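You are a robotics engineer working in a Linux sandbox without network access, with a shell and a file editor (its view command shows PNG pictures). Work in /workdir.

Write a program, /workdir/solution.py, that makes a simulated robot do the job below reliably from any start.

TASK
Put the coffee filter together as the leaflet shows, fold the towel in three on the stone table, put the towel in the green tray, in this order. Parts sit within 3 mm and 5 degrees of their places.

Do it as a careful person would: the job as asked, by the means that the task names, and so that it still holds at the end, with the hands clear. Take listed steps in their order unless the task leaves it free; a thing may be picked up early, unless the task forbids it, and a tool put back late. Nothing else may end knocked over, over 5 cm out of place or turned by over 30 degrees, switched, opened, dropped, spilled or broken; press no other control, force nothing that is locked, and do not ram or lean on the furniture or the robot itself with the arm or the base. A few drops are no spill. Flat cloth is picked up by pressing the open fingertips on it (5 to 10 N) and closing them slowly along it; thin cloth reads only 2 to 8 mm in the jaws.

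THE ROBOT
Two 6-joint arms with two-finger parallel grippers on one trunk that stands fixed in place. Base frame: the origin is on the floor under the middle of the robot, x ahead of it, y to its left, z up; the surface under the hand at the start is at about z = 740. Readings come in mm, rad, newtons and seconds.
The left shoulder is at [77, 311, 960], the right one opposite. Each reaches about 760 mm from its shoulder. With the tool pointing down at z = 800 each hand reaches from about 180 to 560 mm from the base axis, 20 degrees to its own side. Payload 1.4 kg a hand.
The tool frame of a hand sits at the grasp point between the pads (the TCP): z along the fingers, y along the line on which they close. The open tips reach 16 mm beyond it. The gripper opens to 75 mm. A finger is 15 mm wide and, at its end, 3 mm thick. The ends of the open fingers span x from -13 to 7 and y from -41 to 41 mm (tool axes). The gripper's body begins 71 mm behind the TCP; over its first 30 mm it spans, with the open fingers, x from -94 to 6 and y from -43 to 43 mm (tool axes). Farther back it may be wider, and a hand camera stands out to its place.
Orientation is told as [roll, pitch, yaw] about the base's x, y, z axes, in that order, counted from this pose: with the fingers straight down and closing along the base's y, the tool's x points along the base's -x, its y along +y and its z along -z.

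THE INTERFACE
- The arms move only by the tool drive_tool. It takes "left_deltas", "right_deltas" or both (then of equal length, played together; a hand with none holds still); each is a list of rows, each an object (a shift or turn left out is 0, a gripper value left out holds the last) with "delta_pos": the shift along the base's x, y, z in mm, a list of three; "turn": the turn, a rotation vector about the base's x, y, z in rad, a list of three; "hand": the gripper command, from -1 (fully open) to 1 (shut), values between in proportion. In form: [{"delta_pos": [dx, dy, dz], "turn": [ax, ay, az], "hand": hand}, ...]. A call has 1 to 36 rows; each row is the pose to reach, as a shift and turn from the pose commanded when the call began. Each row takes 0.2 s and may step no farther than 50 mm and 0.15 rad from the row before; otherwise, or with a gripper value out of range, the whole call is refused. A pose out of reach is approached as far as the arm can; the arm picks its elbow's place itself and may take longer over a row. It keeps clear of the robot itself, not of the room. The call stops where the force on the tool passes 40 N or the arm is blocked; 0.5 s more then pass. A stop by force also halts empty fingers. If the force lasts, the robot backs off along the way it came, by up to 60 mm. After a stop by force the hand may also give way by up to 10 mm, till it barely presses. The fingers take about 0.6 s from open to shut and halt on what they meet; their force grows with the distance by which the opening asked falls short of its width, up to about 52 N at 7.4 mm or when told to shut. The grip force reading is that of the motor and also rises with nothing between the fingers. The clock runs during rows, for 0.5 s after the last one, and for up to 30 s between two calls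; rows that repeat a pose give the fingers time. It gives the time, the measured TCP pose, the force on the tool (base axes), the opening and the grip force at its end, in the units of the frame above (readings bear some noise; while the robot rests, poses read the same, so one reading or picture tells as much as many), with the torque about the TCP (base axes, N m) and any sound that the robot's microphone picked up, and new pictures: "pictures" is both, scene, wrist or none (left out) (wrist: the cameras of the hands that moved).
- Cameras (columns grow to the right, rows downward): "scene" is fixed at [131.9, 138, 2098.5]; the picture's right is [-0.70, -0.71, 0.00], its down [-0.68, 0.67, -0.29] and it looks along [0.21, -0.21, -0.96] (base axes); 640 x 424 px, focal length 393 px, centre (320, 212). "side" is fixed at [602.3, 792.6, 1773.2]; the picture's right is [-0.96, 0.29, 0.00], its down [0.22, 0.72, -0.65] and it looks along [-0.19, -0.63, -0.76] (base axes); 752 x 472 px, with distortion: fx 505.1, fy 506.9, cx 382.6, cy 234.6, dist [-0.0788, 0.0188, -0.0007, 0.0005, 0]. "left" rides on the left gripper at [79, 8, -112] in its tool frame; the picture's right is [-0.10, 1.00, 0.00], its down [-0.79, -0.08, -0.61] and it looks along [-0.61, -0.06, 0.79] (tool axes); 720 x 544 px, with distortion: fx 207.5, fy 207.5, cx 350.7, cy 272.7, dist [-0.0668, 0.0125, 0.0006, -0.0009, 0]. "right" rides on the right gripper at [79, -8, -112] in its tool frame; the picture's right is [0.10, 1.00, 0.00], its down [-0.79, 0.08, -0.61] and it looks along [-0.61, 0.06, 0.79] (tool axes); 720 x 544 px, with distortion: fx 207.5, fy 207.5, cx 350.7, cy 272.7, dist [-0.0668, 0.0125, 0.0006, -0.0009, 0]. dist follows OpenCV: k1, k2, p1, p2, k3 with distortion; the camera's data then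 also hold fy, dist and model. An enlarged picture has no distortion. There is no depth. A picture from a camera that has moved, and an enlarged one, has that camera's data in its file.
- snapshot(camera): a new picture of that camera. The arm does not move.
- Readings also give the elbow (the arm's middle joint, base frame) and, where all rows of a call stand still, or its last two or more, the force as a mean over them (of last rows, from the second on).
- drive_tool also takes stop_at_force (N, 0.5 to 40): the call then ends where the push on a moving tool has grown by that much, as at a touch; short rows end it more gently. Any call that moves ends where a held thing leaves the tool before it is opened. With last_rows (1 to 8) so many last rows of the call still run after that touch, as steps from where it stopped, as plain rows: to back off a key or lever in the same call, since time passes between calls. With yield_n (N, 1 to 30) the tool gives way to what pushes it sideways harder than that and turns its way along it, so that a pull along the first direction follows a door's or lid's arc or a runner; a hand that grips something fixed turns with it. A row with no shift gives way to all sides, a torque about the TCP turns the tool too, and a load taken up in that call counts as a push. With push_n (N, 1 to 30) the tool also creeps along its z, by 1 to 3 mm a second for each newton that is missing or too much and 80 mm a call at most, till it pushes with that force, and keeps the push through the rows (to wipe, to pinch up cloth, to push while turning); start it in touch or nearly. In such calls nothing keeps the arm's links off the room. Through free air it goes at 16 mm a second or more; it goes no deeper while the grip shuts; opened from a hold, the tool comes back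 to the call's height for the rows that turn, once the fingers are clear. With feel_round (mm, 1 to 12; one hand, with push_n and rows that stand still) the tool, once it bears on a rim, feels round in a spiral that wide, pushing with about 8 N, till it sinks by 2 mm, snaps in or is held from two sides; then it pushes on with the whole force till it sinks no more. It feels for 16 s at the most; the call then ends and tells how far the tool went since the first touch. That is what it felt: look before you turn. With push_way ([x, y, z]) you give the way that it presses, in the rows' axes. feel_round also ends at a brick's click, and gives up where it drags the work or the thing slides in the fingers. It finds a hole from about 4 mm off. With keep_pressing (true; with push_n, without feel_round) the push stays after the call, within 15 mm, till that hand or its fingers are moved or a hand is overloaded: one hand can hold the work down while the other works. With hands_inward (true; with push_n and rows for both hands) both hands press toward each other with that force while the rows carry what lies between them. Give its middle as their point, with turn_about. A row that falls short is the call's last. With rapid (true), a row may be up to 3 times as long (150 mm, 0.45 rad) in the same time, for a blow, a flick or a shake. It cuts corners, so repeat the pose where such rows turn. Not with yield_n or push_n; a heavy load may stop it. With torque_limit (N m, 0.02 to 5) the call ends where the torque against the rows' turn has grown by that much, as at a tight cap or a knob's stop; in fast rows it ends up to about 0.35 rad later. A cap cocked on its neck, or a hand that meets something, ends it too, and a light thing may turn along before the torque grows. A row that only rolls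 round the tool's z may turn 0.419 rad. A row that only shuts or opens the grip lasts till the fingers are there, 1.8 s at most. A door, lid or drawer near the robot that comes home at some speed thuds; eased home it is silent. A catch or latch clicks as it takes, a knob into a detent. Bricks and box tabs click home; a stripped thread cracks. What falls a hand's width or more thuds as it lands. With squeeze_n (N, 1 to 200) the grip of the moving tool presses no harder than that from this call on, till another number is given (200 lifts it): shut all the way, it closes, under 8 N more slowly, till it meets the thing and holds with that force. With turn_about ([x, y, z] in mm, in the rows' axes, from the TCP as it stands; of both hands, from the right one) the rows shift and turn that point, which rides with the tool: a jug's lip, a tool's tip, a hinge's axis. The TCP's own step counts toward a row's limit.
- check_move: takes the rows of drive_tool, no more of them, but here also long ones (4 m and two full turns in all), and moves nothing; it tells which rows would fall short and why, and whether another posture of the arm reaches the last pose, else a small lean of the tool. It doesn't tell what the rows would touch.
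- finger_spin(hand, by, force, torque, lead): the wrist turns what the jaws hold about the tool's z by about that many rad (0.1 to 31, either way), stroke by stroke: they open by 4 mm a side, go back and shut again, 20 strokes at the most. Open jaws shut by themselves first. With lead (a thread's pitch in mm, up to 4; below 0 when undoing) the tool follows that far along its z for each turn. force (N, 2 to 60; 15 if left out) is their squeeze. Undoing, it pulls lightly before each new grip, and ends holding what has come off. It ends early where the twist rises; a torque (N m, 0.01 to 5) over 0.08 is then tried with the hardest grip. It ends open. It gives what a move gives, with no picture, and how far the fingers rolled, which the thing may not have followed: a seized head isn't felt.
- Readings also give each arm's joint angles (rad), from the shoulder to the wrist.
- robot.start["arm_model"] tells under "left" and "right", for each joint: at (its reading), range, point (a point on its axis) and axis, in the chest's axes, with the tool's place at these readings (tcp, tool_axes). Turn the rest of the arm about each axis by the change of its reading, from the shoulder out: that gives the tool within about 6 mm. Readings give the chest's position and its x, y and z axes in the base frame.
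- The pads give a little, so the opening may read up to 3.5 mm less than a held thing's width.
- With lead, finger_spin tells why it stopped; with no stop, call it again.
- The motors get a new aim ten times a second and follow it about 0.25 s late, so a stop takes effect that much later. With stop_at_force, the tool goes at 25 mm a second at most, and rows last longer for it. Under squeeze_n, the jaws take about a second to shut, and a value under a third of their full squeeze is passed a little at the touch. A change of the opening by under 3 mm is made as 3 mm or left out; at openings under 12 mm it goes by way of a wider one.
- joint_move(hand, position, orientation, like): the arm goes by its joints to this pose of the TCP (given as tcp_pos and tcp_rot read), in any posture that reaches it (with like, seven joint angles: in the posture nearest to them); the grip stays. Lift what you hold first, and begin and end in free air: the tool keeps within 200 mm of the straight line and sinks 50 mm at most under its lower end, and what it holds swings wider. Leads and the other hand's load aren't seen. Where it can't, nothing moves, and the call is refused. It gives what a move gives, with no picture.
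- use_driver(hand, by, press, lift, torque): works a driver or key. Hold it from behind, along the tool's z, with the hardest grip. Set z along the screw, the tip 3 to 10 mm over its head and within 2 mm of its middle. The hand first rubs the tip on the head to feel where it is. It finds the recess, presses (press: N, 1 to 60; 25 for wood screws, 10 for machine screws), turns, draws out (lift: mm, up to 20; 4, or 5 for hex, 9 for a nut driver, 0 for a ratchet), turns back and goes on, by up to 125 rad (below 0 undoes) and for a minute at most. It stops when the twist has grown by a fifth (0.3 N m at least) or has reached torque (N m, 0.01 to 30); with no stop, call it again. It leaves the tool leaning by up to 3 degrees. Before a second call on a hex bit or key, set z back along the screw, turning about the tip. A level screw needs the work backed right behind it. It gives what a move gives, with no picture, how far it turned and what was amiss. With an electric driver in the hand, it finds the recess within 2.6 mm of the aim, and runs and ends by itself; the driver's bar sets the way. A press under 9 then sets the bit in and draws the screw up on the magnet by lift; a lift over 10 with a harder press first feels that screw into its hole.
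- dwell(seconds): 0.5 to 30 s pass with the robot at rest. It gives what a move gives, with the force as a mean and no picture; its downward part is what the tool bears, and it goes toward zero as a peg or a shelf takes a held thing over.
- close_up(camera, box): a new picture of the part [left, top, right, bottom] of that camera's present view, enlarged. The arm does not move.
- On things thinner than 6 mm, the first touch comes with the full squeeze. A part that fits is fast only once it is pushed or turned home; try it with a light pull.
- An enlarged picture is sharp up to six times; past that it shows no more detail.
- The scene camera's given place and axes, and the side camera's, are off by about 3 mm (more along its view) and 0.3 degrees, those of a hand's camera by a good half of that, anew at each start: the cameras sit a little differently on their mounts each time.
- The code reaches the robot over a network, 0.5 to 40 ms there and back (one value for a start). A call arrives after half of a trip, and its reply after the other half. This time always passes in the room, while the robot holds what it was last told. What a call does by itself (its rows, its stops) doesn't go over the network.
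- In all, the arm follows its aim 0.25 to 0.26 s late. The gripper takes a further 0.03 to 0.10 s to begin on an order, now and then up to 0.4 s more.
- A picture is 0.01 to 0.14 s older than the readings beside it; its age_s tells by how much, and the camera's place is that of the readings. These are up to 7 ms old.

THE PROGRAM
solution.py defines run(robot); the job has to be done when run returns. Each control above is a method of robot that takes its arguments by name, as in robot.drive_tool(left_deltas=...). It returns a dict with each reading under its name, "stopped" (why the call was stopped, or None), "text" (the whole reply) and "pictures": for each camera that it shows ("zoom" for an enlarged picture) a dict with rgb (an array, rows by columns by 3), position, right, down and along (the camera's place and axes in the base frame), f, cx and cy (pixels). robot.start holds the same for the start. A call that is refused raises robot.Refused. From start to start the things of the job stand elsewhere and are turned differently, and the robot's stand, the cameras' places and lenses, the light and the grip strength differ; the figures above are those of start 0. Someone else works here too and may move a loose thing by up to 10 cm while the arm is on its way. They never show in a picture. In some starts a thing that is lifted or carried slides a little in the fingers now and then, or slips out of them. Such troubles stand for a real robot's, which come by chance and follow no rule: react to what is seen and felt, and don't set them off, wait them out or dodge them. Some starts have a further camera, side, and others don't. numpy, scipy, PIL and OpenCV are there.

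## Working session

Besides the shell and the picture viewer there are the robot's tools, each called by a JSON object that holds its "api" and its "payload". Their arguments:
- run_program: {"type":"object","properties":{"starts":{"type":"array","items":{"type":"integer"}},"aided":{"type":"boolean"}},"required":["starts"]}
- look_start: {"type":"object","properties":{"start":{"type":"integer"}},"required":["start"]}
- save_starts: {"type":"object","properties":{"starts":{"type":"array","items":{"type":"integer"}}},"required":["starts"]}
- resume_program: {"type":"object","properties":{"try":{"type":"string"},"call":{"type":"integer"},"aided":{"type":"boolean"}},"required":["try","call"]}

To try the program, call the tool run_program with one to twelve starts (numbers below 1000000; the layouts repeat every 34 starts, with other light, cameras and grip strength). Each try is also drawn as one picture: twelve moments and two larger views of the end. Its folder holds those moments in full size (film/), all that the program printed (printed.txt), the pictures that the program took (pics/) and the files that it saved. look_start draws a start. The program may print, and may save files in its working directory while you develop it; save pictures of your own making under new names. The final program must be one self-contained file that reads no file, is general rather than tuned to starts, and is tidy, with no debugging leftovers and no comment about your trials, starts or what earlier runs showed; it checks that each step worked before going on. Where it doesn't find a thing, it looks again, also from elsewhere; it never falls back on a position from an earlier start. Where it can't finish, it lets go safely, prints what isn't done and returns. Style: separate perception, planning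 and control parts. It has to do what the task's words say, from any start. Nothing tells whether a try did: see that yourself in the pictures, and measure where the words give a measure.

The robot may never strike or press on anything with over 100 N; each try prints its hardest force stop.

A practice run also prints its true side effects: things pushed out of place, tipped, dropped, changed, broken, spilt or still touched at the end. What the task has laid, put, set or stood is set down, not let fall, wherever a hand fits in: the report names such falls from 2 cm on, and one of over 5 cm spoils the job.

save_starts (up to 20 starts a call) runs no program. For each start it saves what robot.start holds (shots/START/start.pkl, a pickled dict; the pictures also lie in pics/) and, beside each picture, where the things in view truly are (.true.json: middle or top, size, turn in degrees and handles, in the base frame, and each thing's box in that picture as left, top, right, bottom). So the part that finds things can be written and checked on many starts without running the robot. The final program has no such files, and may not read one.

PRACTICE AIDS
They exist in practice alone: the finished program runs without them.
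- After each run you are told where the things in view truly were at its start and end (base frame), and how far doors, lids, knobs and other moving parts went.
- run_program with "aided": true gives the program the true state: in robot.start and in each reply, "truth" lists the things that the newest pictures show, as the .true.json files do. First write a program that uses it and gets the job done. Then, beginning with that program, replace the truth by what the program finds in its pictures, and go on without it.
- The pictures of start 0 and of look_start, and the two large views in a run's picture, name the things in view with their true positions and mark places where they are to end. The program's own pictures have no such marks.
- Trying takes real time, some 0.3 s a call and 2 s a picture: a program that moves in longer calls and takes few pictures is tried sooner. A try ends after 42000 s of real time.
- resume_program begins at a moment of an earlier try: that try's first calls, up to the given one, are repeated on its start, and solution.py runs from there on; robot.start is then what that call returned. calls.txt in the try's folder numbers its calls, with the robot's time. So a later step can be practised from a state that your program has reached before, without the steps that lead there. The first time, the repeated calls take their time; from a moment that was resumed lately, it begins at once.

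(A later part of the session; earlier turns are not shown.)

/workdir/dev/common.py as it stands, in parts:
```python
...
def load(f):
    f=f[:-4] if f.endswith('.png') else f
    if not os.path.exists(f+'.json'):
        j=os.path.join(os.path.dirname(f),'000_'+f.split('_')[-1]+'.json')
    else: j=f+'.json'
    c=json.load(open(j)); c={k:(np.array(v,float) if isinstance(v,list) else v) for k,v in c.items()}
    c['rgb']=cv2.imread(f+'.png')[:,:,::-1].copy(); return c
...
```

```bash
cd /workdir; cat src/g_control.py src/h_job.py src/k_cloth.py
```

```text
# ======================================================================== control

class Arm:
    """One arm: its readings, its true pose and an estimate of the pose last commanded."""

    FRICTION = np.array([0.0015, 0.005, 0.003, 0.013, 0.011, 0.013])

    def __init__(self, side, start):
        self.side, self.sign = side, 1.0 if side == "left" else -1.0
        self.kinematics = Kinematics(start["arm_model"][side], start["chest position"], start["chest axes"])
        self.errors = ArmErrors(self.kinematics)
        self.lean, self.lead, self.unsure = np.zeros(6), np.zeros(6), True
        self.read(start)
        self.aim = self.pose

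    def read(self, reply):
        self.joints = np.array(reply[self.side + "_joint angles"], float)[Kinematics.JOINTS]
        self.read_pose = (np.array(reply[self.side + "_tcp_pos"], float), attitude(*reply[self.side + "_tcp_rot"]))
        self.opening = float(reply[self.side + "_opening"])
        self.force = np.array(reply[self.side + "_contact_force"], float)

    @property
    def pose(self):
        return self.kinematics.forward(self.joints + self.errors.shift(self.joints, self.lean))

    def reaches(self, position, axes, margin=0.08):
        """For each pose, whether all joints keep this margin to the ends of their ranges."""
        q = self.kinematics.inverse(position, axes) - self.errors.values[:6]
        low, high = self.kinematics.limits.T
        bent = q[..., 2] > self.kinematics.straight_elbow + 0.2 + 2.5 * margin
        return bent & np.all((q > low + margin) & (q < high - margin), axis=-1)

    def joints_for(self, position, axes):
        """The readings for a true pose, with the fingers leaning outward where only that reaches."""
        hinge = at(-left_of(heading(self.kinematics.bearing(position))), 0)
        choices = Rotation.from_rotvec(np.arange(0.0, 1.0, 0.02)[:, None] * hinge).as_matrix() @ axes
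        good = self.reaches(position, choices, 0.0)
        if not good.any():
            raise Failure(f"the {self.side} hand cannot reach {np.round(position).tolist()}")
        q = self.kinematics.inverse(position, choices[good.argmax()])
        return q - self.errors.shift(q, np.zeros(6))

    def least_tilt(self, point, yaw, own=np.zeros(3), margin=0.08):
        """The least outward tilt at which the tool's point own reaches each point; inf if none does."""
        tilts = np.arange(0.0, 1.55, 0.05)
        axes = attitude(0.0, -tilts, np.asarray(yaw)[..., None])
        good = self.reaches(np.asarray(point)[..., None, :] - axes @ own, axes, margin)
        return np.where(good.any(-1), tilts[good.argmax(-1)], np.inf)

    def commands(self, path, reversal):
        """Joint commands along a path, each led by the friction that the joint will meet."""
        q, lean, lead, plan = self.joints, self.lean, self.lead, []
        for position, axes, _ in path:
            goal = self.joints_for(position, axes)
            new_lean = np.clip(lean + (goal - q) / (0.001 + 0.15 * self.FRICTION), -1, 1)
            lead = lead + reversal * (new_lean - lean) * self.FRICTION
            q, lean = goal, new_lean
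            plan.append((goal + lead + self.errors.values[6] * ArmErrors.PLAY * lean, lean))
        return plan

    def arrived(self, command, lean, moved, plain):
        """Update the friction estimate after a call that ended at this command."""
        expected = lean * self.FRICTION
        surprise = command - self.joints - expected
        odd = not plain or np.any(abs(surprise) > 0.02 + self.FRICTION)
        self.lean = lean
        self.lead = expected if odd or self.unsure else expected + np.where(moved, 0.5, 1.0) * surprise
        self.unsure = odd


def line(start, position=None, axes=None, opening=None, step=40.0, count=None):
    """Waypoints (position, axes, opening) on the straight way from start."""
    position = start[0] if position is None else np.asarray(position, float)
    turn = np.zeros(3) if axes is None else rotvec(axes @ start[1].T)
    count = count or int(max(1, np.ceil(norm(position - start[0]) / step), np.ceil(norm(turn) / 0.12)))
    return [(start[0] + (position - start[0]) * i / count, rotation(turn * i / count) @ start[1], opening)
            for i in range(1, count + 1)]


def through(start, poses, step=40.0):
    """Waypoints from start through poses given as (position, axes) or (position, axes, opening)."""
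    path = []
    for pose in poses:
        path += line(path[-1] if path else start, *pose, step=step)
    return path


def stretched(path, count):
    """The same path in count waypoints."""
    poses = []
    for u in np.linspace(0, len(path) - 1, count + 1)[1:]:
        (p0, r0, _), (p1, r1, opening) = path[int(u)], path[int(np.ceil(u))]
        poses.append((p0 + (p1 - p0) * (u % 1), rotation(rotvec(r1 @ r0.T) * (u % 1)) @ r0, opening))
    return poses


class Rig:
    """The robot's arms and cameras, in true poses."""

    def __init__(self, robot):
        self.robot = robot
        self.arms = {side: Arm(side, robot.start) for side in SIDES}
        self.scene_error = np.zeros(6)
        self.lenses = {name: View(robot.start["pictures"][name]) for name in SIDES + ("scene",)}
        for side, arm in self.arms.items():
            position, axes = arm.read_pose
            self.lenses[side] = self.lenses[side].moved(axes.T, -axes.T @ position)
        self.stopped, self.cut_short, self.still = None, False, True

    def take(self, reply):
        for arm in self.arms.values():
            arm.read(reply)
        self.cut_short = bool(reply["stopped"]) or "stopped in row" in reply["text"]
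        self.stopped, self.still = reply["stopped"], False

    def rest(self):
        """Let the arms come to rest, so that a picture fits the readings."""
        if not self.still:
            self.take(self.robot.dwell(seconds=0.5))
            self.still = True

    @staticmethod
    def rows(arm, commands, openings):
        p0, r0 = arm.kinematics.forward(arm.joints + arm.lead)
        rows = []
        for command, opening in zip(commands, openings):
            position, axes = arm.kinematics.forward(command)
            rows.append({"delta_pos": (position - p0).tolist(), "turn": rotvec(axes @ r0.T).tolist()})
            if opening is not None:
                rows[-1]["hand"] = float(np.clip(1 - 2 * opening / FULL_OPENING, -1, 1))
        return rows

    def schedule(self, paths, reversal):
        """For each arm (command, lean, opening) per row, with steps that are too long divided."""
        count = max(len(path) for path in paths.values())
        plans, parts = {}, np.ones(count, int)
        for side, path in paths.items():
            arm = self.arms[side]
            path = path + path[-1:] * (count - len(path))
            plans[side] = [(arm.joints + arm.lead, arm.lean, None)] + [
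                (command, lean, point[2]) for (command, lean), point in zip(arm.commands(path, reversal), path)]
            poses = [arm.kinematics.forward(entry[0]) for entry in plans[side]]
            for i, ((p0, r0), (p1, r1)) in enumerate(zip(poses, poses[1:])):
                size = max(norm(p1 - p0) / 49, norm(rotvec(r1 @ r0.T)) / 0.147)
                parts[i] = max(parts[i], 1 if size < 1 else np.ceil(1.2 * size))
        return {side: [(a[0] + (b[0] - a[0]) * (k + 1) / n, b[1], b[2])
                       for a, b, n in zip(plan, plan[1:], parts) for k in range(n)] for side, plan in plans.items()}

    def play(self, paths, reversal=1.0, **options):
        """Move the hands along their paths together; tells whether they got to the ends."""
        plans = self.schedule(paths, reversal)
        count, whole = len(next(iter(plans.values()))), True
        size = int(np.ceil(count / np.ceil(count / 36)))
        for first in range(0, count, size):
            chunks = {side: plan[first:first + size] for side, plan in plans.items()}
            before = {side: self.arms[side].joints for side in chunks}
            rows = {side + "_deltas": self.rows(self.arms[side], [c[0] for c in chunk], [c[2] for c in chunk])
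                    for side, chunk in chunks.items()}
            self.take(self.robot.drive_tool(**rows, **options))
            for side, chunk in chunks.items():
                arm = self.arms[side]
                gaps = [norm(entry[0] - arm.joints) for entry in chunk]
                short = self.cut_short or norm(arm.kinematics.forward(chunk[-1][0])[0] - arm.read_pose[0]) > 25
                command, lean, _ = chunk[int(np.argmin(gaps))] if short else chunk[-1]
                arm.arrived(command, lean, abs(arm.joints - before[side]) > 0.003, not short)
                whole &= not short
            if not whole:
                break
        for side, path in paths.items():
            self.arms[side].aim = path[-1][:2] if whole else self.arms[side].pose
        return whole

    def move(self, side, position=None, axes=None, opening=None, step=40.0, **options):
        return self.play({side: line(self.arms[side].aim, position, axes, opening, step)}, **options)

    def move_all(self, poses, step=40.0, **options):
        """Take several hands through their poses, in step with each other from pose to pose."""
        paths = {side: [] for side in poses}
        for goals in zip(*poses.values()):
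            starts = {side: paths[side][-1] if paths[side] else self.arms[side].aim for side in poses}
            count = max(len(line(starts[side], *goal, step=step)) for side, goal in zip(poses, goals))
            for side, goal in zip(poses, goals):
                paths[side] += line(starts[side], *goal, count=count)
        return self.play(paths, **options)

    def settle(self, poses, tolerance=1.5, tries=3):
        """Work off what friction has left between the hands and their poses."""
        for _ in range(tries):
            paths = {}
            for side, (position, axes) in poses.items():
                p, r = self.arms[side].pose
                if norm(p - position) > tolerance or norm(rotvec(r @ axes.T)) > 0.012 * tolerance:
                    self.arms[side].unsure = True
                    self.arms[side].lead = self.arms[side].lean * Arm.FRICTION
                    paths[side] = line((p, r), position, axes, step=15.0)
            if not paths:
                break
            self.play(paths, reversal=0.75)

    def stand(self, openings, **options):
        """Work the fingers through these openings (None holds) with no step of the arms."""
        rows = {side + "_deltas": [{} if w is None else {"hand": float(np.clip(1 - 2 * w / FULL_OPENING, -1, 1))}
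                                   for w in widths] for side, widths in openings.items()}
        self.take(self.robot.drive_tool(**rows, **options))
        if "push_n" in options:
            for side in openings:
                arm = self.arms[side]
                arm.aim, arm.unsure = arm.pose, True

    def is_clear(self, paths):
        """Whether the robot itself finds these paths free and in reach."""
        rows = {}
        for side, path in paths.items():
            arm = self.arms[side]
            commands = [arm.joints_for(*pose[:2]) for pose in path[::-1][::1 + len(path) // 36][::-1]]
            rows[side + "_deltas"] = self.rows(arm, commands, [None] * len(commands))
        return "short" not in self.robot.check_move(**rows)["text"]

    def true_view(self, camera, view):
        if camera == "scene":
            return correct_scene(view, self.scene_error)
        arm = self.arms[camera]
        return arm.errors.correct(view, arm.joints, arm.lean)

    def lens(self, camera):
        """A camera as it now truly stands, without a new picture."""
        if camera == "scene":
            return self.true_view(camera, self.lenses[camera])
        position, axes = self.arms[camera].read_pose
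        return self.true_view(camera, self.lenses[camera].moved(axes, position))

    def raw_picture(self, camera):
        self.rest()
        return View(self.robot.snapshot(camera=camera)["pictures"][camera])

    def picture(self, camera):
        return self.true_view(camera, self.raw_picture(camera))

    def close_up(self, camera, points):
        """An enlarged picture that holds these points, as far as the camera sees them."""
        self.rest()
        lens = self.lens(camera)
        pixels = np.clip(lens.project(points), 0, lens.size)
        low, high = pixels.min(0), pixels.max(0)
        half = lens.size * np.clip(np.max((high - low) / lens.size), 1 / 6, 0.95) / 2
        middle = np.clip((low + high) / 2, half, lens.size - half)
        box = [int(round(v)) for v in np.r_[middle - half, middle + half]]
        return self.true_view(camera, View(self.robot.close_up(camera=camera, box=box)["pictures"]["zoom"]))


def around(point, radius):
    """Points that bound a ball."""
    return np.asarray(point, float) + radius * np.r_[np.eye(3), -np.eye(3)]


# ======================================================================== the job: common steps

SAFE_Z = TRAVEL_Z + FINGERTIP[2]


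class Bench:
    """The rig and what is known of the table."""

    def __init__(self, rig):
        self.rig = rig
        self.slabs, self.posts = {}, []

    @property
    def room(self):
        return Room(self.slab("tray"), self.slab("board"), self.posts)

    def slab(self, name):
        return Rect(self.slabs[name][:2], self.slabs[name][2], *SLABS[name][0])

    def rest_pose(self, side):
        arm = self.rig.arms[side]
        return at(arm.kinematics.base + [115, 30 * arm.sign], 1030), attitude(0.0, -0.35, 0.0)

    def way_up(self, side):
        """A pose straight above the hand, clear of all that stands on the table."""
        arm = self.rig.arms[side]
        position, axes = arm.aim
        if position[2] >= SAFE_Z:
            return position, axes
        return np.array([max(position[0], 270.0), position[1], SAFE_Z]), axes

    def park(self, sides=SIDES):
        """Draw the hands back over the platform, out of the scene camera's view of the table."""
        sides = [side for side in sides if norm(self.rig.arms[side].aim[0] - self.rest_pose(side)[0]) > 20]
        if sides:
            self.rig.move_all({side: [self.way_up(side), self.rest_pose(side)] for side in sides}, step=46.0)

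    def survey_poses(self, side):
        """Varied hand poses from which the camera sees the tray and the board."""
        arm = self.rig.arms[side]
        middle = np.mean([place[:2] for place in self.slabs.values()], axis=0)
        bearing = np.clip(arm.kinematics.bearing(middle), -0.85, 0.85)
        poses = []
        for swing, reach, z, tilt, turn in ((0.0, 290, 960, 0.05, 0.35), (-0.45, 330, 885, 0.0, -0.3),
                                            (-0.4, 420, 900, 0.0, 0.6), (-0.15, 510, 930, 0.4, 0.9),
                                            (0.1, 490, 940, 0.35, -0.1), (0.15, 400, 885, -0.1, -0.4),
                                            (0.1, 340, 900, 0.0, 0.8)):
            direction = bearing - arm.sign * swing
            position = at(arm.kinematics.base + reach * heading(direction), z)
            position[0] = max(position[0], 280.0)
            yaw = direction + arm.sign * turn
            tilt = max(tilt, arm.least_tilt(position, yaw, margin=0.15))
            if tilt < 1.0:
                poses.append((position, attitude(0.0, -tilt, yaw)))
        return poses

    def calibrate(self):
        """Find the tray and the board, and with them the errors of the arms and the scene camera."""
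        rig = self.rig
        self.park()
        scene = rig.raw_picture("scene")
        self.slabs = {name: find_slab(scene, name) for name in SLABS}
        shots = []
        for side in SIDES:
            arm = rig.arms[side]
            for pose in self.survey_poses(side):
                rig.move(side, *pose, step=46.0)
                view = rig.raw_picture(side)
                shots.append((view, side, arm.joints, arm.lean))
            self.park([side])
        errors, rig.scene_error, self.slabs, misfit = calibrate(
            {side: arm.kinematics for side, arm in rig.arms.items()}, [scene], shots, self.slabs)
        for side, arm in rig.arms.items():
            arm.errors = errors[side]
            arm.aim = arm.pose
        return misfit, scene, shots


# ======================================================================== control: cloth

class ClothHands:
    """Pinching and carrying cloth."""

    def __init__(self, bench):
        self.bench, self.rig, self.arms = bench, bench.rig, bench.rig.arms

    def tip(self, side):
        position, axes = self.arms[side].pose
        return position + axes @ FINGERTIP

    def stance(self, side):
        return stance(self.tip(side), self.tip(side)[2], yaw_of(self.arms[side].aim[1]))

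    def span(self):
        return norm(self.tip("left") - self.tip("right"))

    def holding(self, sides):
        return [side for side in sides if 0.6 < self.arms[side].opening < 28]

    def carry(self, ways, step=40.0, openings=None, best_tilt=0.1, **options):
        """Follow the ways, also after the cloth has slipped; tells whether the hands got to the ends."""
        route = Route(self.bench.room, self.arms, ways, step, best_tilt)
        if route.lack > Route.MARGIN:
            raise Failure("there is no clear way for the hands")
        paths = route.paths(openings)
        for _ in range(4):
            if self.rig.play(paths, **options):
                return True
            if self.rig.stopped or not self.rig.cut_short:
                break
            gaps = sum(np.linalg.norm([p for p, _, _ in path] - self.arms[side].pose[0], axis=1)
                       for side, path in paths.items())
            paths = {side: path[int(gaps.argmin()):] for side, path in paths.items()}
        return False

    def close(self, pinches, push=7.0, squeeze=15.0):
        """Press the open fingertips down and close them slowly along the cloth."""
        self.rig.settle({side: self.arms[side].aim for side in pinches}, 2.0, 1)
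        widths = {side: [pinch.width] * 3 + list(np.linspace(pinch.width, 0, 8)[1:]) for side, pinch in pinches.items()}
        for _ in range(4):
            self.rig.stand(widths, push_n=push, push_way=[0, 0, -1], squeeze_n=squeeze)
            if not self.rig.cut_short:
                break
            widths = {side: [0.0, 0.0] for side in pinches}

    def pinch(self, pinches):
        """Make the pinches; gives the hands that then hold cloth."""
        if self.carry({side: pinch.way() for side, pinch in pinches.items()}, (45.0, 40.0, 14.0),
                      {side: pinch.width for side, pinch in pinches.items()}):
            self.close(pinches)
        return self.holding(pinches)

    def let_go(self, sides, width=45.0):
        self.rig.stand({side: [width] * 2 for side in sides})
        self.carry({side: [stance(self.tip(side), z, yaw_of(self.arms[side].aim[1]))
                           for z in (self.tip(side)[2] + 25, max(TRAVEL_Z, self.tip(side)[2] + 30))]
                    for side in sides}, (15.0, 45.0))
```

```bash
cd /workdir; cat src/m_towel_job.py; for f in harness cl0 cl1 tw e11 z_wrap S off; do echo "#### $f"; cat dev/$f.py; done; cat dev/mk.sh dev/tops.sh
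```

```text
# ======================================================================== the job: the towel

class TowelJob:
    """Open the towel, fold it in three and lay it in the tray."""

    SPAN = TOWEL_WIDTH - 2 * Pinch.BITE

    def __init__(self, bench):
        self.bench, self.rig = bench, bench.rig
        self.hands = ClothHands(bench)
        bench.park()
        self.planner = TowelPlanner(bench.room, self.rig)

    def look(self, camera="scene", middle=None, half=330.0):
        room = self.bench.room
        middle = self.planner.lane.point(-110, 0) if middle is None else middle
        view = self.rig.close_up(camera, around(at(middle, TABLE_Z), half))
        return Cloth(view, middle, half, lambda xy: (room.table.distance(xy) > 25) | (room.board.distance(xy) < 4))

    def look_closely(self, side, xy):
        """The cloth round a place, as the camera of a free hand shows it."""
        arm = self.rig.arms[side]
        spots = (xy + arm.sign * aside * self.planner.lane.across - back * heading(arm.kinematics.bearing(xy))
                 for aside, back in ((50, 0), (90, 30), (130, 70), (170, 110)))
        way = self.planner.first_fit(({side: [stance(spot, TRAVEL_Z, arm.kinematics.bearing(spot))]} for spot in spots),
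                                     60.0)
        self.hands.carry(way, 45.0, best_tilt=0.35)
        return self.look(side, xy, 150.0)

    def take(self, pinches):
        """Pinch, trying a hand that misses once more; lets go of all if one stays empty."""
        held = self.hands.pinch(pinches)
        missed = {side: pinch for side, pinch in pinches.items() if side not in held}
        if missed:
            self.hands.let_go(missed)
            held += self.hands.pinch(missed)
        if len(held) < len(pinches):
            self.planner.missed += [pinch.edge.point for side, pinch in pinches.items() if side not in held]
            self.hands.let_go(pinches)
        return len(held) == len(pinches)

    def gather(self, z, span):
        self.hands.carry(self.planner.gather({side: self.hands.stance(side) for side in SIDES}, z, span))
        return len(self.hands.holding(SIDES)) == 2

    def pull_taut(self, most):
        """Draw the hands apart till the cloth between them pulls; gives their distance."""
        z = self.hands.tip("left")[2]
        self.hands.carry(self.planner.abreast([(-90, 0, z, self.hands.span() + 12)]))
        self.hands.carry(self.planner.abreast([(-90, 0, z, most)]), 5.0, stop_at_force=6.0)
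        return self.hands.span() - 6

    def put_down(self):
        """Lay what the hands hold in the middle of the lane and let go."""
        sides, planner = self.hands.holding(SIDES), self.planner
        if len(sides) == 2:
            self.hands.carry(planner.abreast([(-200, 0, TABLE_Z + 150, 220), (-170, 0, TABLE_Z + 25, 220)]))
        elif sides:
            self.bench.park([OTHER[sides[0]]])
            self.hands.carry(planner.alone(sides[0], [(-240, 60, TABLE_Z + 130), (-220, 20, TABLE_Z + 25)]))
        if sides:
            self.hands.let_go(sides)
        return False

    def take_tail(self, holder):
        """Let the towel hang from one hand and take its lowest corner with the other."""
        side = OTHER[holder]
        self.bench.park([side])
        way = self.planner.tail_way(holder)
        start = self.hands.stance(holder)
        self.hands.carry({holder: [np.r_[start[:2], max(start[2], TABLE_Z + 200), start[3:]]] + way[holder]})
        if not self.hands.holding([holder]):
            return False
        first, last = way[holder][0][:2], way[holder][-1][:2]
        cloth = self.look_closely(side, first + 0.2 * (last - first))
        if not cloth.tips:
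            return False
        tail = cloth.tip(unit(first - last))
        pinch = (tail.point - last) @ unit(first - last) > 150 and self.planner.pinch_at(side, tail)
        return bool(pinch) and self.take({side: pinch})

    def take_hem(self, cloth):
        """Get both corners of a short edge into the hands, by way of the towel's diagonal."""
        holder, pinch = self.planner.first_pinch(cloth)
        if not self.take({holder: pinch}):
            return False
        for _ in range(3):
            if not (self.take_tail(holder) and self.gather(TABLE_Z + 400, 230.0)):
                return False
            span = self.pull_taut(500.0)
            if len(self.hands.holding(SIDES)) < 2:
                return False
            if span > 400:
                break
            self.hands.carry(self.planner.abreast([(-90, 0, HANG_Z, 220)]))
            self.hands.let_go([holder])
            holder = OTHER[holder]
        else:
            return False
        lane = self.planner.lane
        self.hands.carry(self.planner.points_way(span))
        self.hands.let_go(["right"])
        expected = self.hands.tip("left")[:2] + 175 * lane.along - 130 * lane.across
        cloth = self.look_closely("right", expected)
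        near = np.linalg.norm(cloth.points - expected - 30 * lane.across, axis=1) < 130
        pinch = near.any() and self.planner.pinch_at("right", cloth.tip(unit(lane.along + 0.3 * lane.across), near))
        return bool(pinch) and self.take({"right": pinch}) and self.gather(TABLE_Z + 400, 200.0)

    def first_fold(self, span):
        """Hang the towel from the hem in the hands, lay two thirds down and turn the last third back over them."""
        planner = self.planner
        self.hands.carry(planner.abreast([(along, 0, z, span) for along, z in (
            (30, HANG_Z), (-10, HANG_Z - 35), (-2 * THIRD - 10, TABLE_Z + THIRD - 15))]))
        hems = self.look().hems()
        far = hem_frame(hems[0]) if hems else planner.lane
        self.hands.carry(planner.abreast([(along, 0, z, span) for along, z in (
            (-2 * THIRD + 50, TABLE_Z + 100), (-THIRD - Pinch.INSET - 30, TABLE_Z + 45),
            (-THIRD - Pinch.INSET, TABLE_Z + 10))], far), 25.0)
        whole = len(self.hands.holding(SIDES)) == 2
        self.hands.let_go(SIDES)
        return whole

    def second_fold(self, hem):
        planner, far = self.planner, hem_frame(hem)
        pinches = planner.hem_pinches(hem)
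        if not pinches or not self.take(pinches):
            return False
        self.hands.carry(planner.abreast([(along, 0, z, self.SPAN) for along, z in (
            (-Pinch.INSET - 15, TABLE_Z + 40), (-THIRD / 2 - 10, TABLE_Z + 90), (-THIRD, TABLE_Z + 112),
            (-1.5 * THIRD, TABLE_Z + 92), (-2 * THIRD + Pinch.INSET + 25, TABLE_Z + 45),
            (-2 * THIRD + Pinch.INSET + 8, TABLE_Z + 14))], far), 25.0)
        whole = len(self.hands.holding(SIDES)) == 2
        self.hands.let_go(SIDES)
        return whole


def hem_frame(hem):
    """A frame in the middle of a short edge that points out of the cloth."""
    left, right = (edge.point for edge in hem)
    outward = -left_of(unit(left - right))
    return Rect((left + right) / 2 + STRIPE_INSET * outward, angle_of(outward), 0, 0)
#### harness


# ---- development harness
import os, sys, time, pickle
np.set_printoptions(precision=1,suppress=True,linewidth=170)
def start_no(): return int(os.getcwd().split('_start')[1].split('_')[0])
def _register():
    import types
    m=types.ModuleType(__name__); m.__dict__.update(globals()); sys.modules[__name__]=m
class Spy:
    def __init__(s,robot):
        _register()
        s.r=robot; s.start=robot.start; s.Refused=robot.Refused; s.n=0; s.t0=time.time(); s.t=0
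        s.truth={t['name']:t for t in robot.start.get('truth',[])}
        sys.stdout=open('log.txt','w',buffering=1)
    def __getattr__(s,name):
        if name.startswith('__'): raise AttributeError(name)
        def call(**kw):
            r=getattr(s.r,name)(**kw); s.n+=1; s.last=r; s.t=r.get('time_s',s.t)
            for t in r.get('truth',[]): s.truth[t['name']]=t
            notes=[l for l in r.get('text','').split('\n') if not l.startswith(('time_s','left_','right_','chest','left joints allow','right joints allow','taken','every row')) and 'of its own' not in l and l.strip()]
            if name=='drive_tool':
                print('#%d t=%.0f/%.0f'%(s.n,s.t,time.time()-s.t0),*['%s[%d] %s F%s op %s'%(h[0],len(kw[h+'_deltas']),r[h+'_tcp_pos'],r[h+'_contact_force'],r[h+'_opening']) for h in SIDES if h+'_deltas' in kw],{k:v for k,v in kw.items() if 'deltas' not in k} or '',*[n[:220] for n in notes])
            elif notes and name!='dwell': print('#%d'%s.n,name,*[n[:220] for n in notes])
            return r
        return call
def checkpoint(obj,rig,name):
    spy=rig.robot; rig.stand({'left':[None]}); rig.robot=None
    pickle.dump((obj,spy.n,spy.truth),open('ck_%s.pkl'%name,'wb')); rig.robot=spy; print('CHECKPOINT',name,spy.n)
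def restore(robot,run,name):
    _register()
    obj,n,truth=pickle.load(open('/workdir/runs/%s_start%d/ck_%s.pkl'%(run,start_no(),name),'rb'))
    spy=Spy(robot); spy.n=n; spy.truth=truth; obj.rig.robot=spy; return obj
def side_view(spy,P,rad):
    if not hasattr(Spy,'sv'): Spy.sv=View(spy.start['pictures']['side'] if 'side' in spy.start.get('pictures',{}) else spy.snapshot(camera='side')['pictures']['side'])
    v=Spy.sv; u=v.project(np.array(P,float)); h=v.size*np.clip(2*rad*v.focal[0]/norm(v.position-P)/v.size[1],1/6,.95)/2; u=np.clip(u,h,v.size-h)
    spy.close_up(camera='side',box=[int(a) for a in np.r_[u-h,u+h]])
#### cl0
def toff(B):
    T=B.rig.robot.truth; return at((B.slabs['tray'][:2]-T['green tray']['centre'][:2]+B.slabs['board'][:2]-T['coffee filter board']['centre'][:2])/2,0)
def look(B,rad=260,park=True,tag=''):
    if park: B.park()
    spy=B.rig.robot; z=B.rig.close_up('scene',around(spy.truth['towel']['centre'],rad)); t=spy.truth['towel']; C=np.array(t['own_corners'])
    print('LOOK #%d'%spy.n,tag,C.astype(int).tolist(),[int(norm(C[i]-C[i-1])) for i in range(4)],t['lies_open'],t['top_z'],{k:v for k,v in t.items() if k not in('name','centre','corners','own_corners','lies_open','top_z','box')} or '')
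    g=Grid((430,B.mid),300,1.25); im=sample(z.rgb,g.pixels(z,741))[::-1,::-1].copy(); cv2.putText(im,'%d #%d %s'%(start_no(),spy.n,tag),(5,20),0,.7,(255,255,0),2); cv2.imwrite('top_%03d.png'%spy.n,im[...,::-1])
    pickle.dump((z,t,B.slabs,toff(B)),open('look_%03d.pkl'%spy.n,'wb'))
    return C+toff(B),np.array(t['centre'])+toff(B)
def begin(robot):
    spy=Spy(robot); rig=Rig(spy); B=Bench(rig); s=start_no()
    mis,scene,shots=B.calibrate(); pickle.dump((scene,shots,spy.truth),open('cal.pkl','wb'))
    print('CAL',{k:(len(v),round(float(np.median(v)),2)) for k,v in mis.items()},*[np.r_[np.degrees(a.errors.values[:6]),a.errors.values[6:]] for a in rig.arms.values()],B.slabs['tray'][:2]-spy.truth['green tray']['centre'][:2],B.slabs['board'][:2]-spy.truth['coffee filter board']['centre'][:2])
    B.mid=(B.slabs['tray'][1]+90+B.slabs['board'][1]-65)/2
    checkpoint(B,rig,'cal'); return B
#### cl1
def shot(B,H,h,tag,rad=60):
    z=B.rig.close_up(h,around(H.tip(h),rad)); im=cv2.resize(z.rgb,(360,272),interpolation=cv2.INTER_AREA); cv2.putText(im,'%s %s %.1f'%(h[0],tag,B.rig.arms[h].opening),(3,260),0,.6,(255,255,0),1); cv2.imwrite('w_%03d.png'%B.rig.robot.n,im[...,::-1])
def sshot(B,P,rad,tag):
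    B.rig.rest(); side_view(B.rig.robot,P,rad); im=cv2.resize(B.rig.robot.last['pictures']['zoom']['rgb'],(433,272),interpolation=cv2.INTER_AREA)[:,36:396].copy(); cv2.putText(im,tag,(3,260),0,.6,(255,255,0),1); cv2.imwrite('w_%03d.png'%B.rig.robot.n,im[...,::-1])
def far_pair(C):
    pair=max(((0,1),(2,3)),key=lambda p:C[p[0],0]+C[p[1],0]); i,j=sorted(pair,key=lambda i:-C[i,1]); return C[i,:2],C[j,:2]
def grab(B,H,spots,**kw):
    held=H.pinch(spots,**kw)
    for k in range(3):
        miss={h:spots[h] for h in spots if h not in held}
        if not miss: break
        print('MISS',list(miss)); H.let_go(list(miss)); held+=H.pinch(miss,**kw)
    return held
#### tw
exec(open('/workdir/dev/vis.py').read())
DEV={}
def posts_from_truth(B):
    T=B.rig.robot.truth; B.posts=[(*(np.array(T[n]['centre'])+toff(B))[:2],32.,895. if 'cup' in n else 825.) for n in T if 'filter' in n and 'board' not in n and 'leaflet' not in n]
def tcorners(J): return np.array(J.rig.robot.truth['towel']['own_corners'])+toff(J.bench)
_look=TowelJob.look
def dev_look(self,camera='scene',*a,**k):
    c=_look(self,camera,*a,**k); spy=self.rig.robot; v=self.rig.true_view(camera,View(spy.last['pictures']['zoom'])); t=spy.truth['towel']; C=tcorners(self)
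    im,P0=draw_cloth(c,v,''); f=441/len(im); im=cv2.resize(im,(441,441)); P=lambda p:tuple(int(a*f) for a in P0(p))
    cv2.putText(im,'%d #%d %s %s o%.2f'%(start_no(),spy.n,camera[0],getattr(self,'tag',''),t['lies_open']),(4,432),0,.8,(255,255,255),2)
    for i,p in enumerate(C): cv2.putText(im,str(i),P(p),0,.7,(255,0,255),2)
    TowelJob.im=(im,P,'top_%03d.png'%spy.n); cv2.imwrite(TowelJob.im[2],im[...,::-1])
    print('LOOK #%d'%spy.n,camera,getattr(self,'tag',''),np.c_[self.planner.lane.local(C),C[:,2]-740].astype(int).tolist(),[int(norm(C[i]-C[i-1])) for i in range(4)],t['lies_open'],t['top_z'],'hems',len(c.hems()))
    pickle.dump((v,t,self.bench.slabs,toff(self.bench),c.grid.origin,c.grid.count),open('look_%03d.pkl'%spy.n,'wb'))
    return c
TowelJob.look=dev_look
_pinch=ClothHands.pinch
def dev_pinch(self,pinches):
    im,P,f=TowelJob.im
    for h,p in pinches.items():
        d=left_of(heading(p.yaw))*p.width/2; cv2.line(im,P(p.xy-d),P(p.xy+d),(0,0,0),3); cv2.putText(im,h[0].upper(),P(p.xy+d),0,.8,(0,0,0),2)
    cv2.imwrite(f,im[...,::-1]); held=_pinch(self,pinches)
    for h,p in pinches.items():
        print('PINCH',h,'flat' if p.edge.flat else 'tip','b%d w%d'%(p.edge.breadth,p.width),'op',self.arms[h].opening,'tilt %.2f'%np.arccos(-self.arms[h].aim[1][2,2]),'err',np.r_[(self.tip(h)[:2]-p.xy)@np.c_[heading(p.yaw),left_of(heading(p.yaw))],self.tip(h)[2]-740])
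        if DEV.get('shots') and p.edge.flat: shot(self.bench,self,h,'',45)
    return held
ClothHands.pinch=dev_pinch
def side_top(J,tag,P=None,rad=330):
    B=J.bench; B.rig.rest(); side_view(B.rig.robot,at(J.planner.lane.point(-90,0),930) if P is None else P,rad); im=B.rig.robot.last['pictures']['zoom']['rgb']; w=im.shape[1]; im=cv2.resize(im[:,w//2-236:w//2+236],(441,441))
    im=np.clip(im*1.3,0,255).astype(np.uint8); cv2.putText(im,'%d #%d %s'%(start_no(),B.rig.robot.n,tag),(4,432),0,.8,(255,255,255),2); cv2.imwrite('top_%03d.png'%B.rig.robot.n,im[...,::-1])
_taut=TowelJob.pull_taut
def dev_taut(self,most):
    s=_taut(self,most); st=self.rig.stopped; side_top(self,'taut %d'%s); C=tcorners(self)
    print('TAUT',int(s),bool(st),{h:(int(np.linalg.norm(C-self.hands.tip(h),axis=1).argmin()),int(np.linalg.norm(C-self.hands.tip(h),axis=1).min()),self.rig.arms[h].opening) for h in SIDES}); return s
TowelJob.pull_taut=dev_taut
_arr=Arm.arrived; STIFF=[]
def dev_arr(self,command,lean,moved,plain):
    _arr(self,command,lean,moved,plain)
    if plain and hasattr(Spy,'cur'): r=Spy.cur.last; STIFF.append((self.side,command,self.joints,r[self.side+'_contact_force'],r[self.side+'_wrist_torque']))
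Arm.arrived=dev_arr
#### e11
def run(robot):
    B=begin(robot); rig=B.rig; Spy.cur=rig.robot; posts_from_truth(B); J=TowelJob(B); DEV['shots']=1
    for k in range(4):
        pickle.dump(STIFF,open('stiff.pkl','wb'))
        J.tag='s%d'%k; B.park(); c=J.look()
        hems=[h for h in c.hems() if J.planner.hem_pinches(h)]
        if hems and k and J.clean:
            checkpoint(B,rig,'f1'); J.second_fold(hems[0]); B.park(); J.tag='f2'; J.look(); checkpoint(B,rig,'f2'); return
        J.clean=bool(hems)
        if hems:
            checkpoint(B,rig,'hem')
            if J.take(J.planner.hem_pinches(hems[0])) and J.gather(1000,J.SPAN): J.tag='held'; J.first_fold(J.SPAN)
            else: J.clean=False; J.put_down()
        elif J.take_hem(c): J.tag='held'; J.first_fold(J.pull_taut(300))
        else: J.put_down()
    B.park(); J.tag='end'; J.look()
#### z_wrap

_run=run
def run(robot):
    import traceback
    try: _run(robot)
    except Exception: print('EXC',traceback.format_exc())
#### S
# loads the current src modules into one namespace:  from S import *
import glob as _g, json, os, pickle, sys, time, glob
for _f in sorted(_g.glob('/workdir/src/*.py')): exec(compile(open(_f).read(),_f,'exec'),globals())
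np.set_printoptions(precision=2,suppress=True,linewidth=170)
def truth(s):
    th={}
    for f in glob.glob(f'/workdir/shots/{s%34}/pics/*.true.json'):
        for t in json.load(open(f))['things']: th[t['name']]=t
    return th
def start(s): return pickle.load(open(f'/workdir/shots/{s}/start.pkl','rb'))
def loadv(f):
    f=f[:-4] if f.endswith('.png') else f
    j=f+'.json' if os.path.exists(f+'.json') else os.path.join(os.path.dirname(f),'000_'+f.split('_')[-1]+'.json')
    c=json.load(open(j)); c['rgb']=cv2.imread(f+'.png')[:,:,::-1].copy(); return View(c)
def save_montage(ims,cols,W=None,f='/workdir/dev/m.png'):
    if W: ims=[cv2.resize(i,(W,int(i.shape[0]*W/i.shape[1])),interpolation=cv2.INTER_AREA) for i in ims]
    ims=[np.dstack([i]*3) if i.ndim==2 else i for i in ims]
    H=max(i.shape[0] for i in ims); W=max(i.shape[1] for i in ims)
    ims=[np.pad(i,((0,H-i.shape[0]),(0,W-i.shape[1]),(0,0))) for i in ims]; ims+=[ims[0]*0]*(-len(ims)%cols)
    cv2.imwrite(f,np.vstack([np.hstack(ims[i:i+cols]) for i in range(0,len(ims),cols)])[:,:,::-1])
sys.modules['<run_path>']=sys.modules[__name__]
#### off
from S import *
class R0:
    def __init__(s,st): s.start=st
def setup(s):
    T=truth(s); st=start(s); rig=Rig(R0(st)); B=Bench(rig)
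    sc=View(st['pictures']['scene'])
    def slab(n,tn):
        if tn in T: return np.r_[T[tn]['centre'][:2],np.radians(T[tn]['yaw']+90)]
        return find_slab(sc,n)
    B.slabs={'tray':slab('tray','green tray'),'board':slab('board','coffee filter board')}
    for h in SIDES: rig.arms[h].aim=B.rest_pose(h)
    posts=[(*T[n]['centre'][:2],32.,895. if 'cup' in n else 825.) for n in T if 'filter' in n and 'board' not in n]
    B.posts=posts
    return T,rig,B,sc
#!/bin/bash
# usage: mk.sh [dev files...] -> solution.py = src/*.py + dev files
cd /workdir/dev; if [ $# -gt 0 ]; then cat $(LC_ALL=C ls ../src/*.py) "$@" z_wrap.py; else cat $(LC_ALL=C ls ../src/*.py); fi > /workdir/solution.py; python3 -m py_compile /workdir/solution.py
#!/bin/bash
# tops.sh RUN cols width : one row of top views per start
cd /workdir; python3 - "$@" <<'P'
import sys,glob,cv2,numpy as np
run,cols,W=sys.argv[1],int(sys.argv[2]),int(sys.argv[3]); rows=[]; sel=sys.argv[4:]
for d in sorted(glob.glob(f'runs/{run}_start*')):
    if sel and d.split('start')[1] not in sel: continue
    ims=[cv2.resize(cv2.imread(f),(W,W),interpolation=cv2.INTER_AREA) for f in sorted(glob.glob(d+'/top_*.png'))]
    if not ims: continue
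    ims+=[ims[0]*0]*(-len(ims)%cols); rows+=[np.hstack(ims[i:i+cols]) for i in range(0,len(ims),cols)]
cv2.imwrite('dev/m.png',np.vstack(rows))
P
```

```bash
cd /workdir; ls runs/005_start0/pics runs/005_start1/pics runs/003_start10/pics | head -70; python3 -c "
import json
d=json.load(open('shots/0/pics/000_scene.true.json'))
for t in d['things']: print(t)
print([k for k in d])
"; cat dev/mont.py
```

```text
runs/003_start10/pics:
000_left.json
000_left.png
000_right.json
000_right.png
000_scene.json
000_scene.png
000_side.json
000_side.png
001_zoom.json
001_zoom.png
002_zoom.json
002_zoom.png
003_zoom.json
003_zoom.png
004_zoom.json
004_zoom.png

runs/005_start0/pics:
000_left.json
000_left.png
000_right.json
000_right.png
000_scene.json
000_scene.png
000_side.json
000_side.png
013_zoom.json
013_zoom.png
016_zoom.json
016_zoom.png
018_zoom.json
018_zoom.png
023_zoom.json
023_zoom.png
025_zoom.json
025_zoom.png
027_zoom.json
027_zoom.png
032_zoom.json
032_zoom.png
034_zoom.json
034_zoom.png
037_zoom.json
037_zoom.png
041_zoom.json
041_zoom.png
044_zoom.json
044_zoom.png
046_zoom.json
046_zoom.png

runs/005_start1/pics:
000_left.json
000_left.png
000_right.json
000_right.png
000_scene.json
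000_scene.png
000_side.json
000_side.png
014_zoom.json
014_zoom.png
016_zoom.json
016_zoom.png
018_zoom.json
018_zoom.png
023_zoom.json
023_zoom.png
025_zoom.json
{'name': 'plain filter cup', 'centre': [513.0, 236.0, 777.0], 'size': [56.0, 56.0, 58.0], 'yaw': -84.0, 'tilt': 0, 'foot_top_z': [748.0, 806.0], 'box': [210, 260, 231, 279]}
{'name': 'pierced filter chamber', 'centre': [397.0, 287.0, 779.0], 'size': [56.0, 55.0, 68.0], 'yaw': 83.0, 'tilt': 15, 'foot_top_z': [738.0, 820.0], 'box': [220, 296, 243, 316]}
{'name': 'filter plunger', 'centre': [232.0, 169.0, 773.0], 'size': [46.0, 46.0, 50.0], 'yaw': 129.0, 'tilt': 0, 'foot_top_z': [748.0, 798.0], 'box': [287, 309, 301, 324]}
{'name': 'filter lid', 'centre': [407.0, 206.0, 761.0], 'size': [56.0, 56.0, 26.0], 'yaw': 90.0, 'tilt': 0, 'foot_top_z': [748.0, 774.0], 'box': [241, 278, 258, 295]}
{'name': 'towel', 'centre': [470.0, -72.0, 768.0], 'corners': [[420.0, -24.0, 743.0], [473.0, -181.0, 741.0], [517.0, -191.0, 756.0], [469.0, 38.0, 743.0]], 'top_z': 834.0, 'own_corners': [[510.0, -87.0, 741.0], [473.0, -181.0, 741.0], [502.0, -144.0, 776.0], [420.0, -24.0, 743.0]], 'lies_open': 0.16, 'box': [272, 195, 311, 240]}
{'name': 'stone table', 'top': [545.0, -100.0, 740.0], 'size': [1190.0, 780.0], 'yaw': -90.0}
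{'name': 'towel tray', 'top': [346.0, -455.0, 744.0], 'size': [174.0, 334.0], 'yaw': -83.0}
{'name': 'coffee filter board', 'centre': [372.0, 206.0, 744.0], 'size': [130.0, 300.0, 8.0], 'yaw': -90.0, 'tilt': 0, 'foot_top_z': [740.0, 748.0], 'box': [214, 250, 302, 341]}
{'name': 'green tray', 'centre': [346.0, -455.0, 751.0], 'size': [180.0, 340.0, 22.0], 'yaw': -83.0, 'tilt': 0, 'foot_top_z': [740.0, 762.0], 'box': [345, 128, 446, 214]}
['time_s', 'things']
#!/usr/bin/env python3
# mont.py cols width files...  -> /workdir/dev/m.png
import sys,cv2,numpy as np,os
cols=int(sys.argv[1]); W=int(sys.argv[2]); ims=[]
for f in sys.argv[3:]:
    im=cv2.imread(f)
    if im is None: print('missing',f); continue
    im=cv2.resize(im,(W,int(im.shape[0]*W/im.shape[1])),interpolation=cv2.INTER_AREA)
    lab=os.path.basename(f)[:-4]
    if 'runs/' in os.path.abspath(f): lab=os.path.abspath(f).split('runs/')[1].split('/')[0].split('_start')[1]+':'+lab
    cv2.putText(im,lab,(4,14),0,0.45,(0,255,255),1)
    ims.append(im)
rows=[]
for i in range(0,len(ims),cols):
    r=ims[i:i+cols]; H=max(a.shape[0] for a in r)
    r=[np.pad(a,((0,H-a.shape[0]),(0,0),(0,0))) for a in r]
    r=np.hstack(r); rows.append(np.pad(r,((0,0),(0,W*cols-r.shape[1]),(0,0))))
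cv2.imwrite('/workdir/dev/m.png',np.vstack(rows))
```

View /workdir/start0/pics/000_side.png

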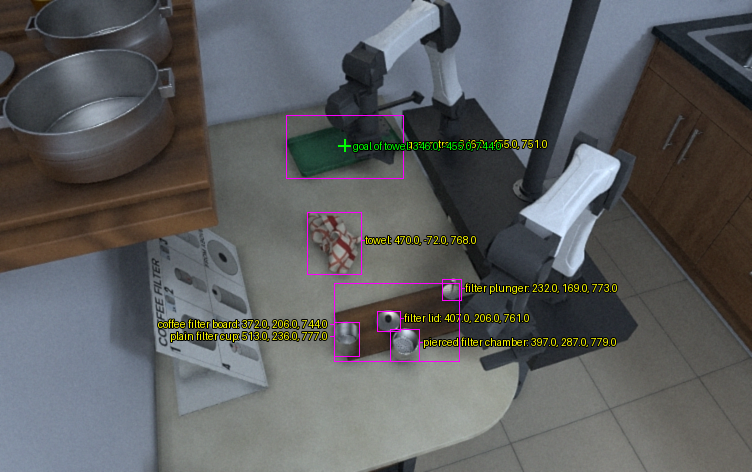

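```bash
cd /workdir; python3 dev/mont.py 4 450 runs/005_start0/pics/0{13,16,18,23,25,27,32,34,37,41,44,46}_zoom.png
```

```text
(no output)
```

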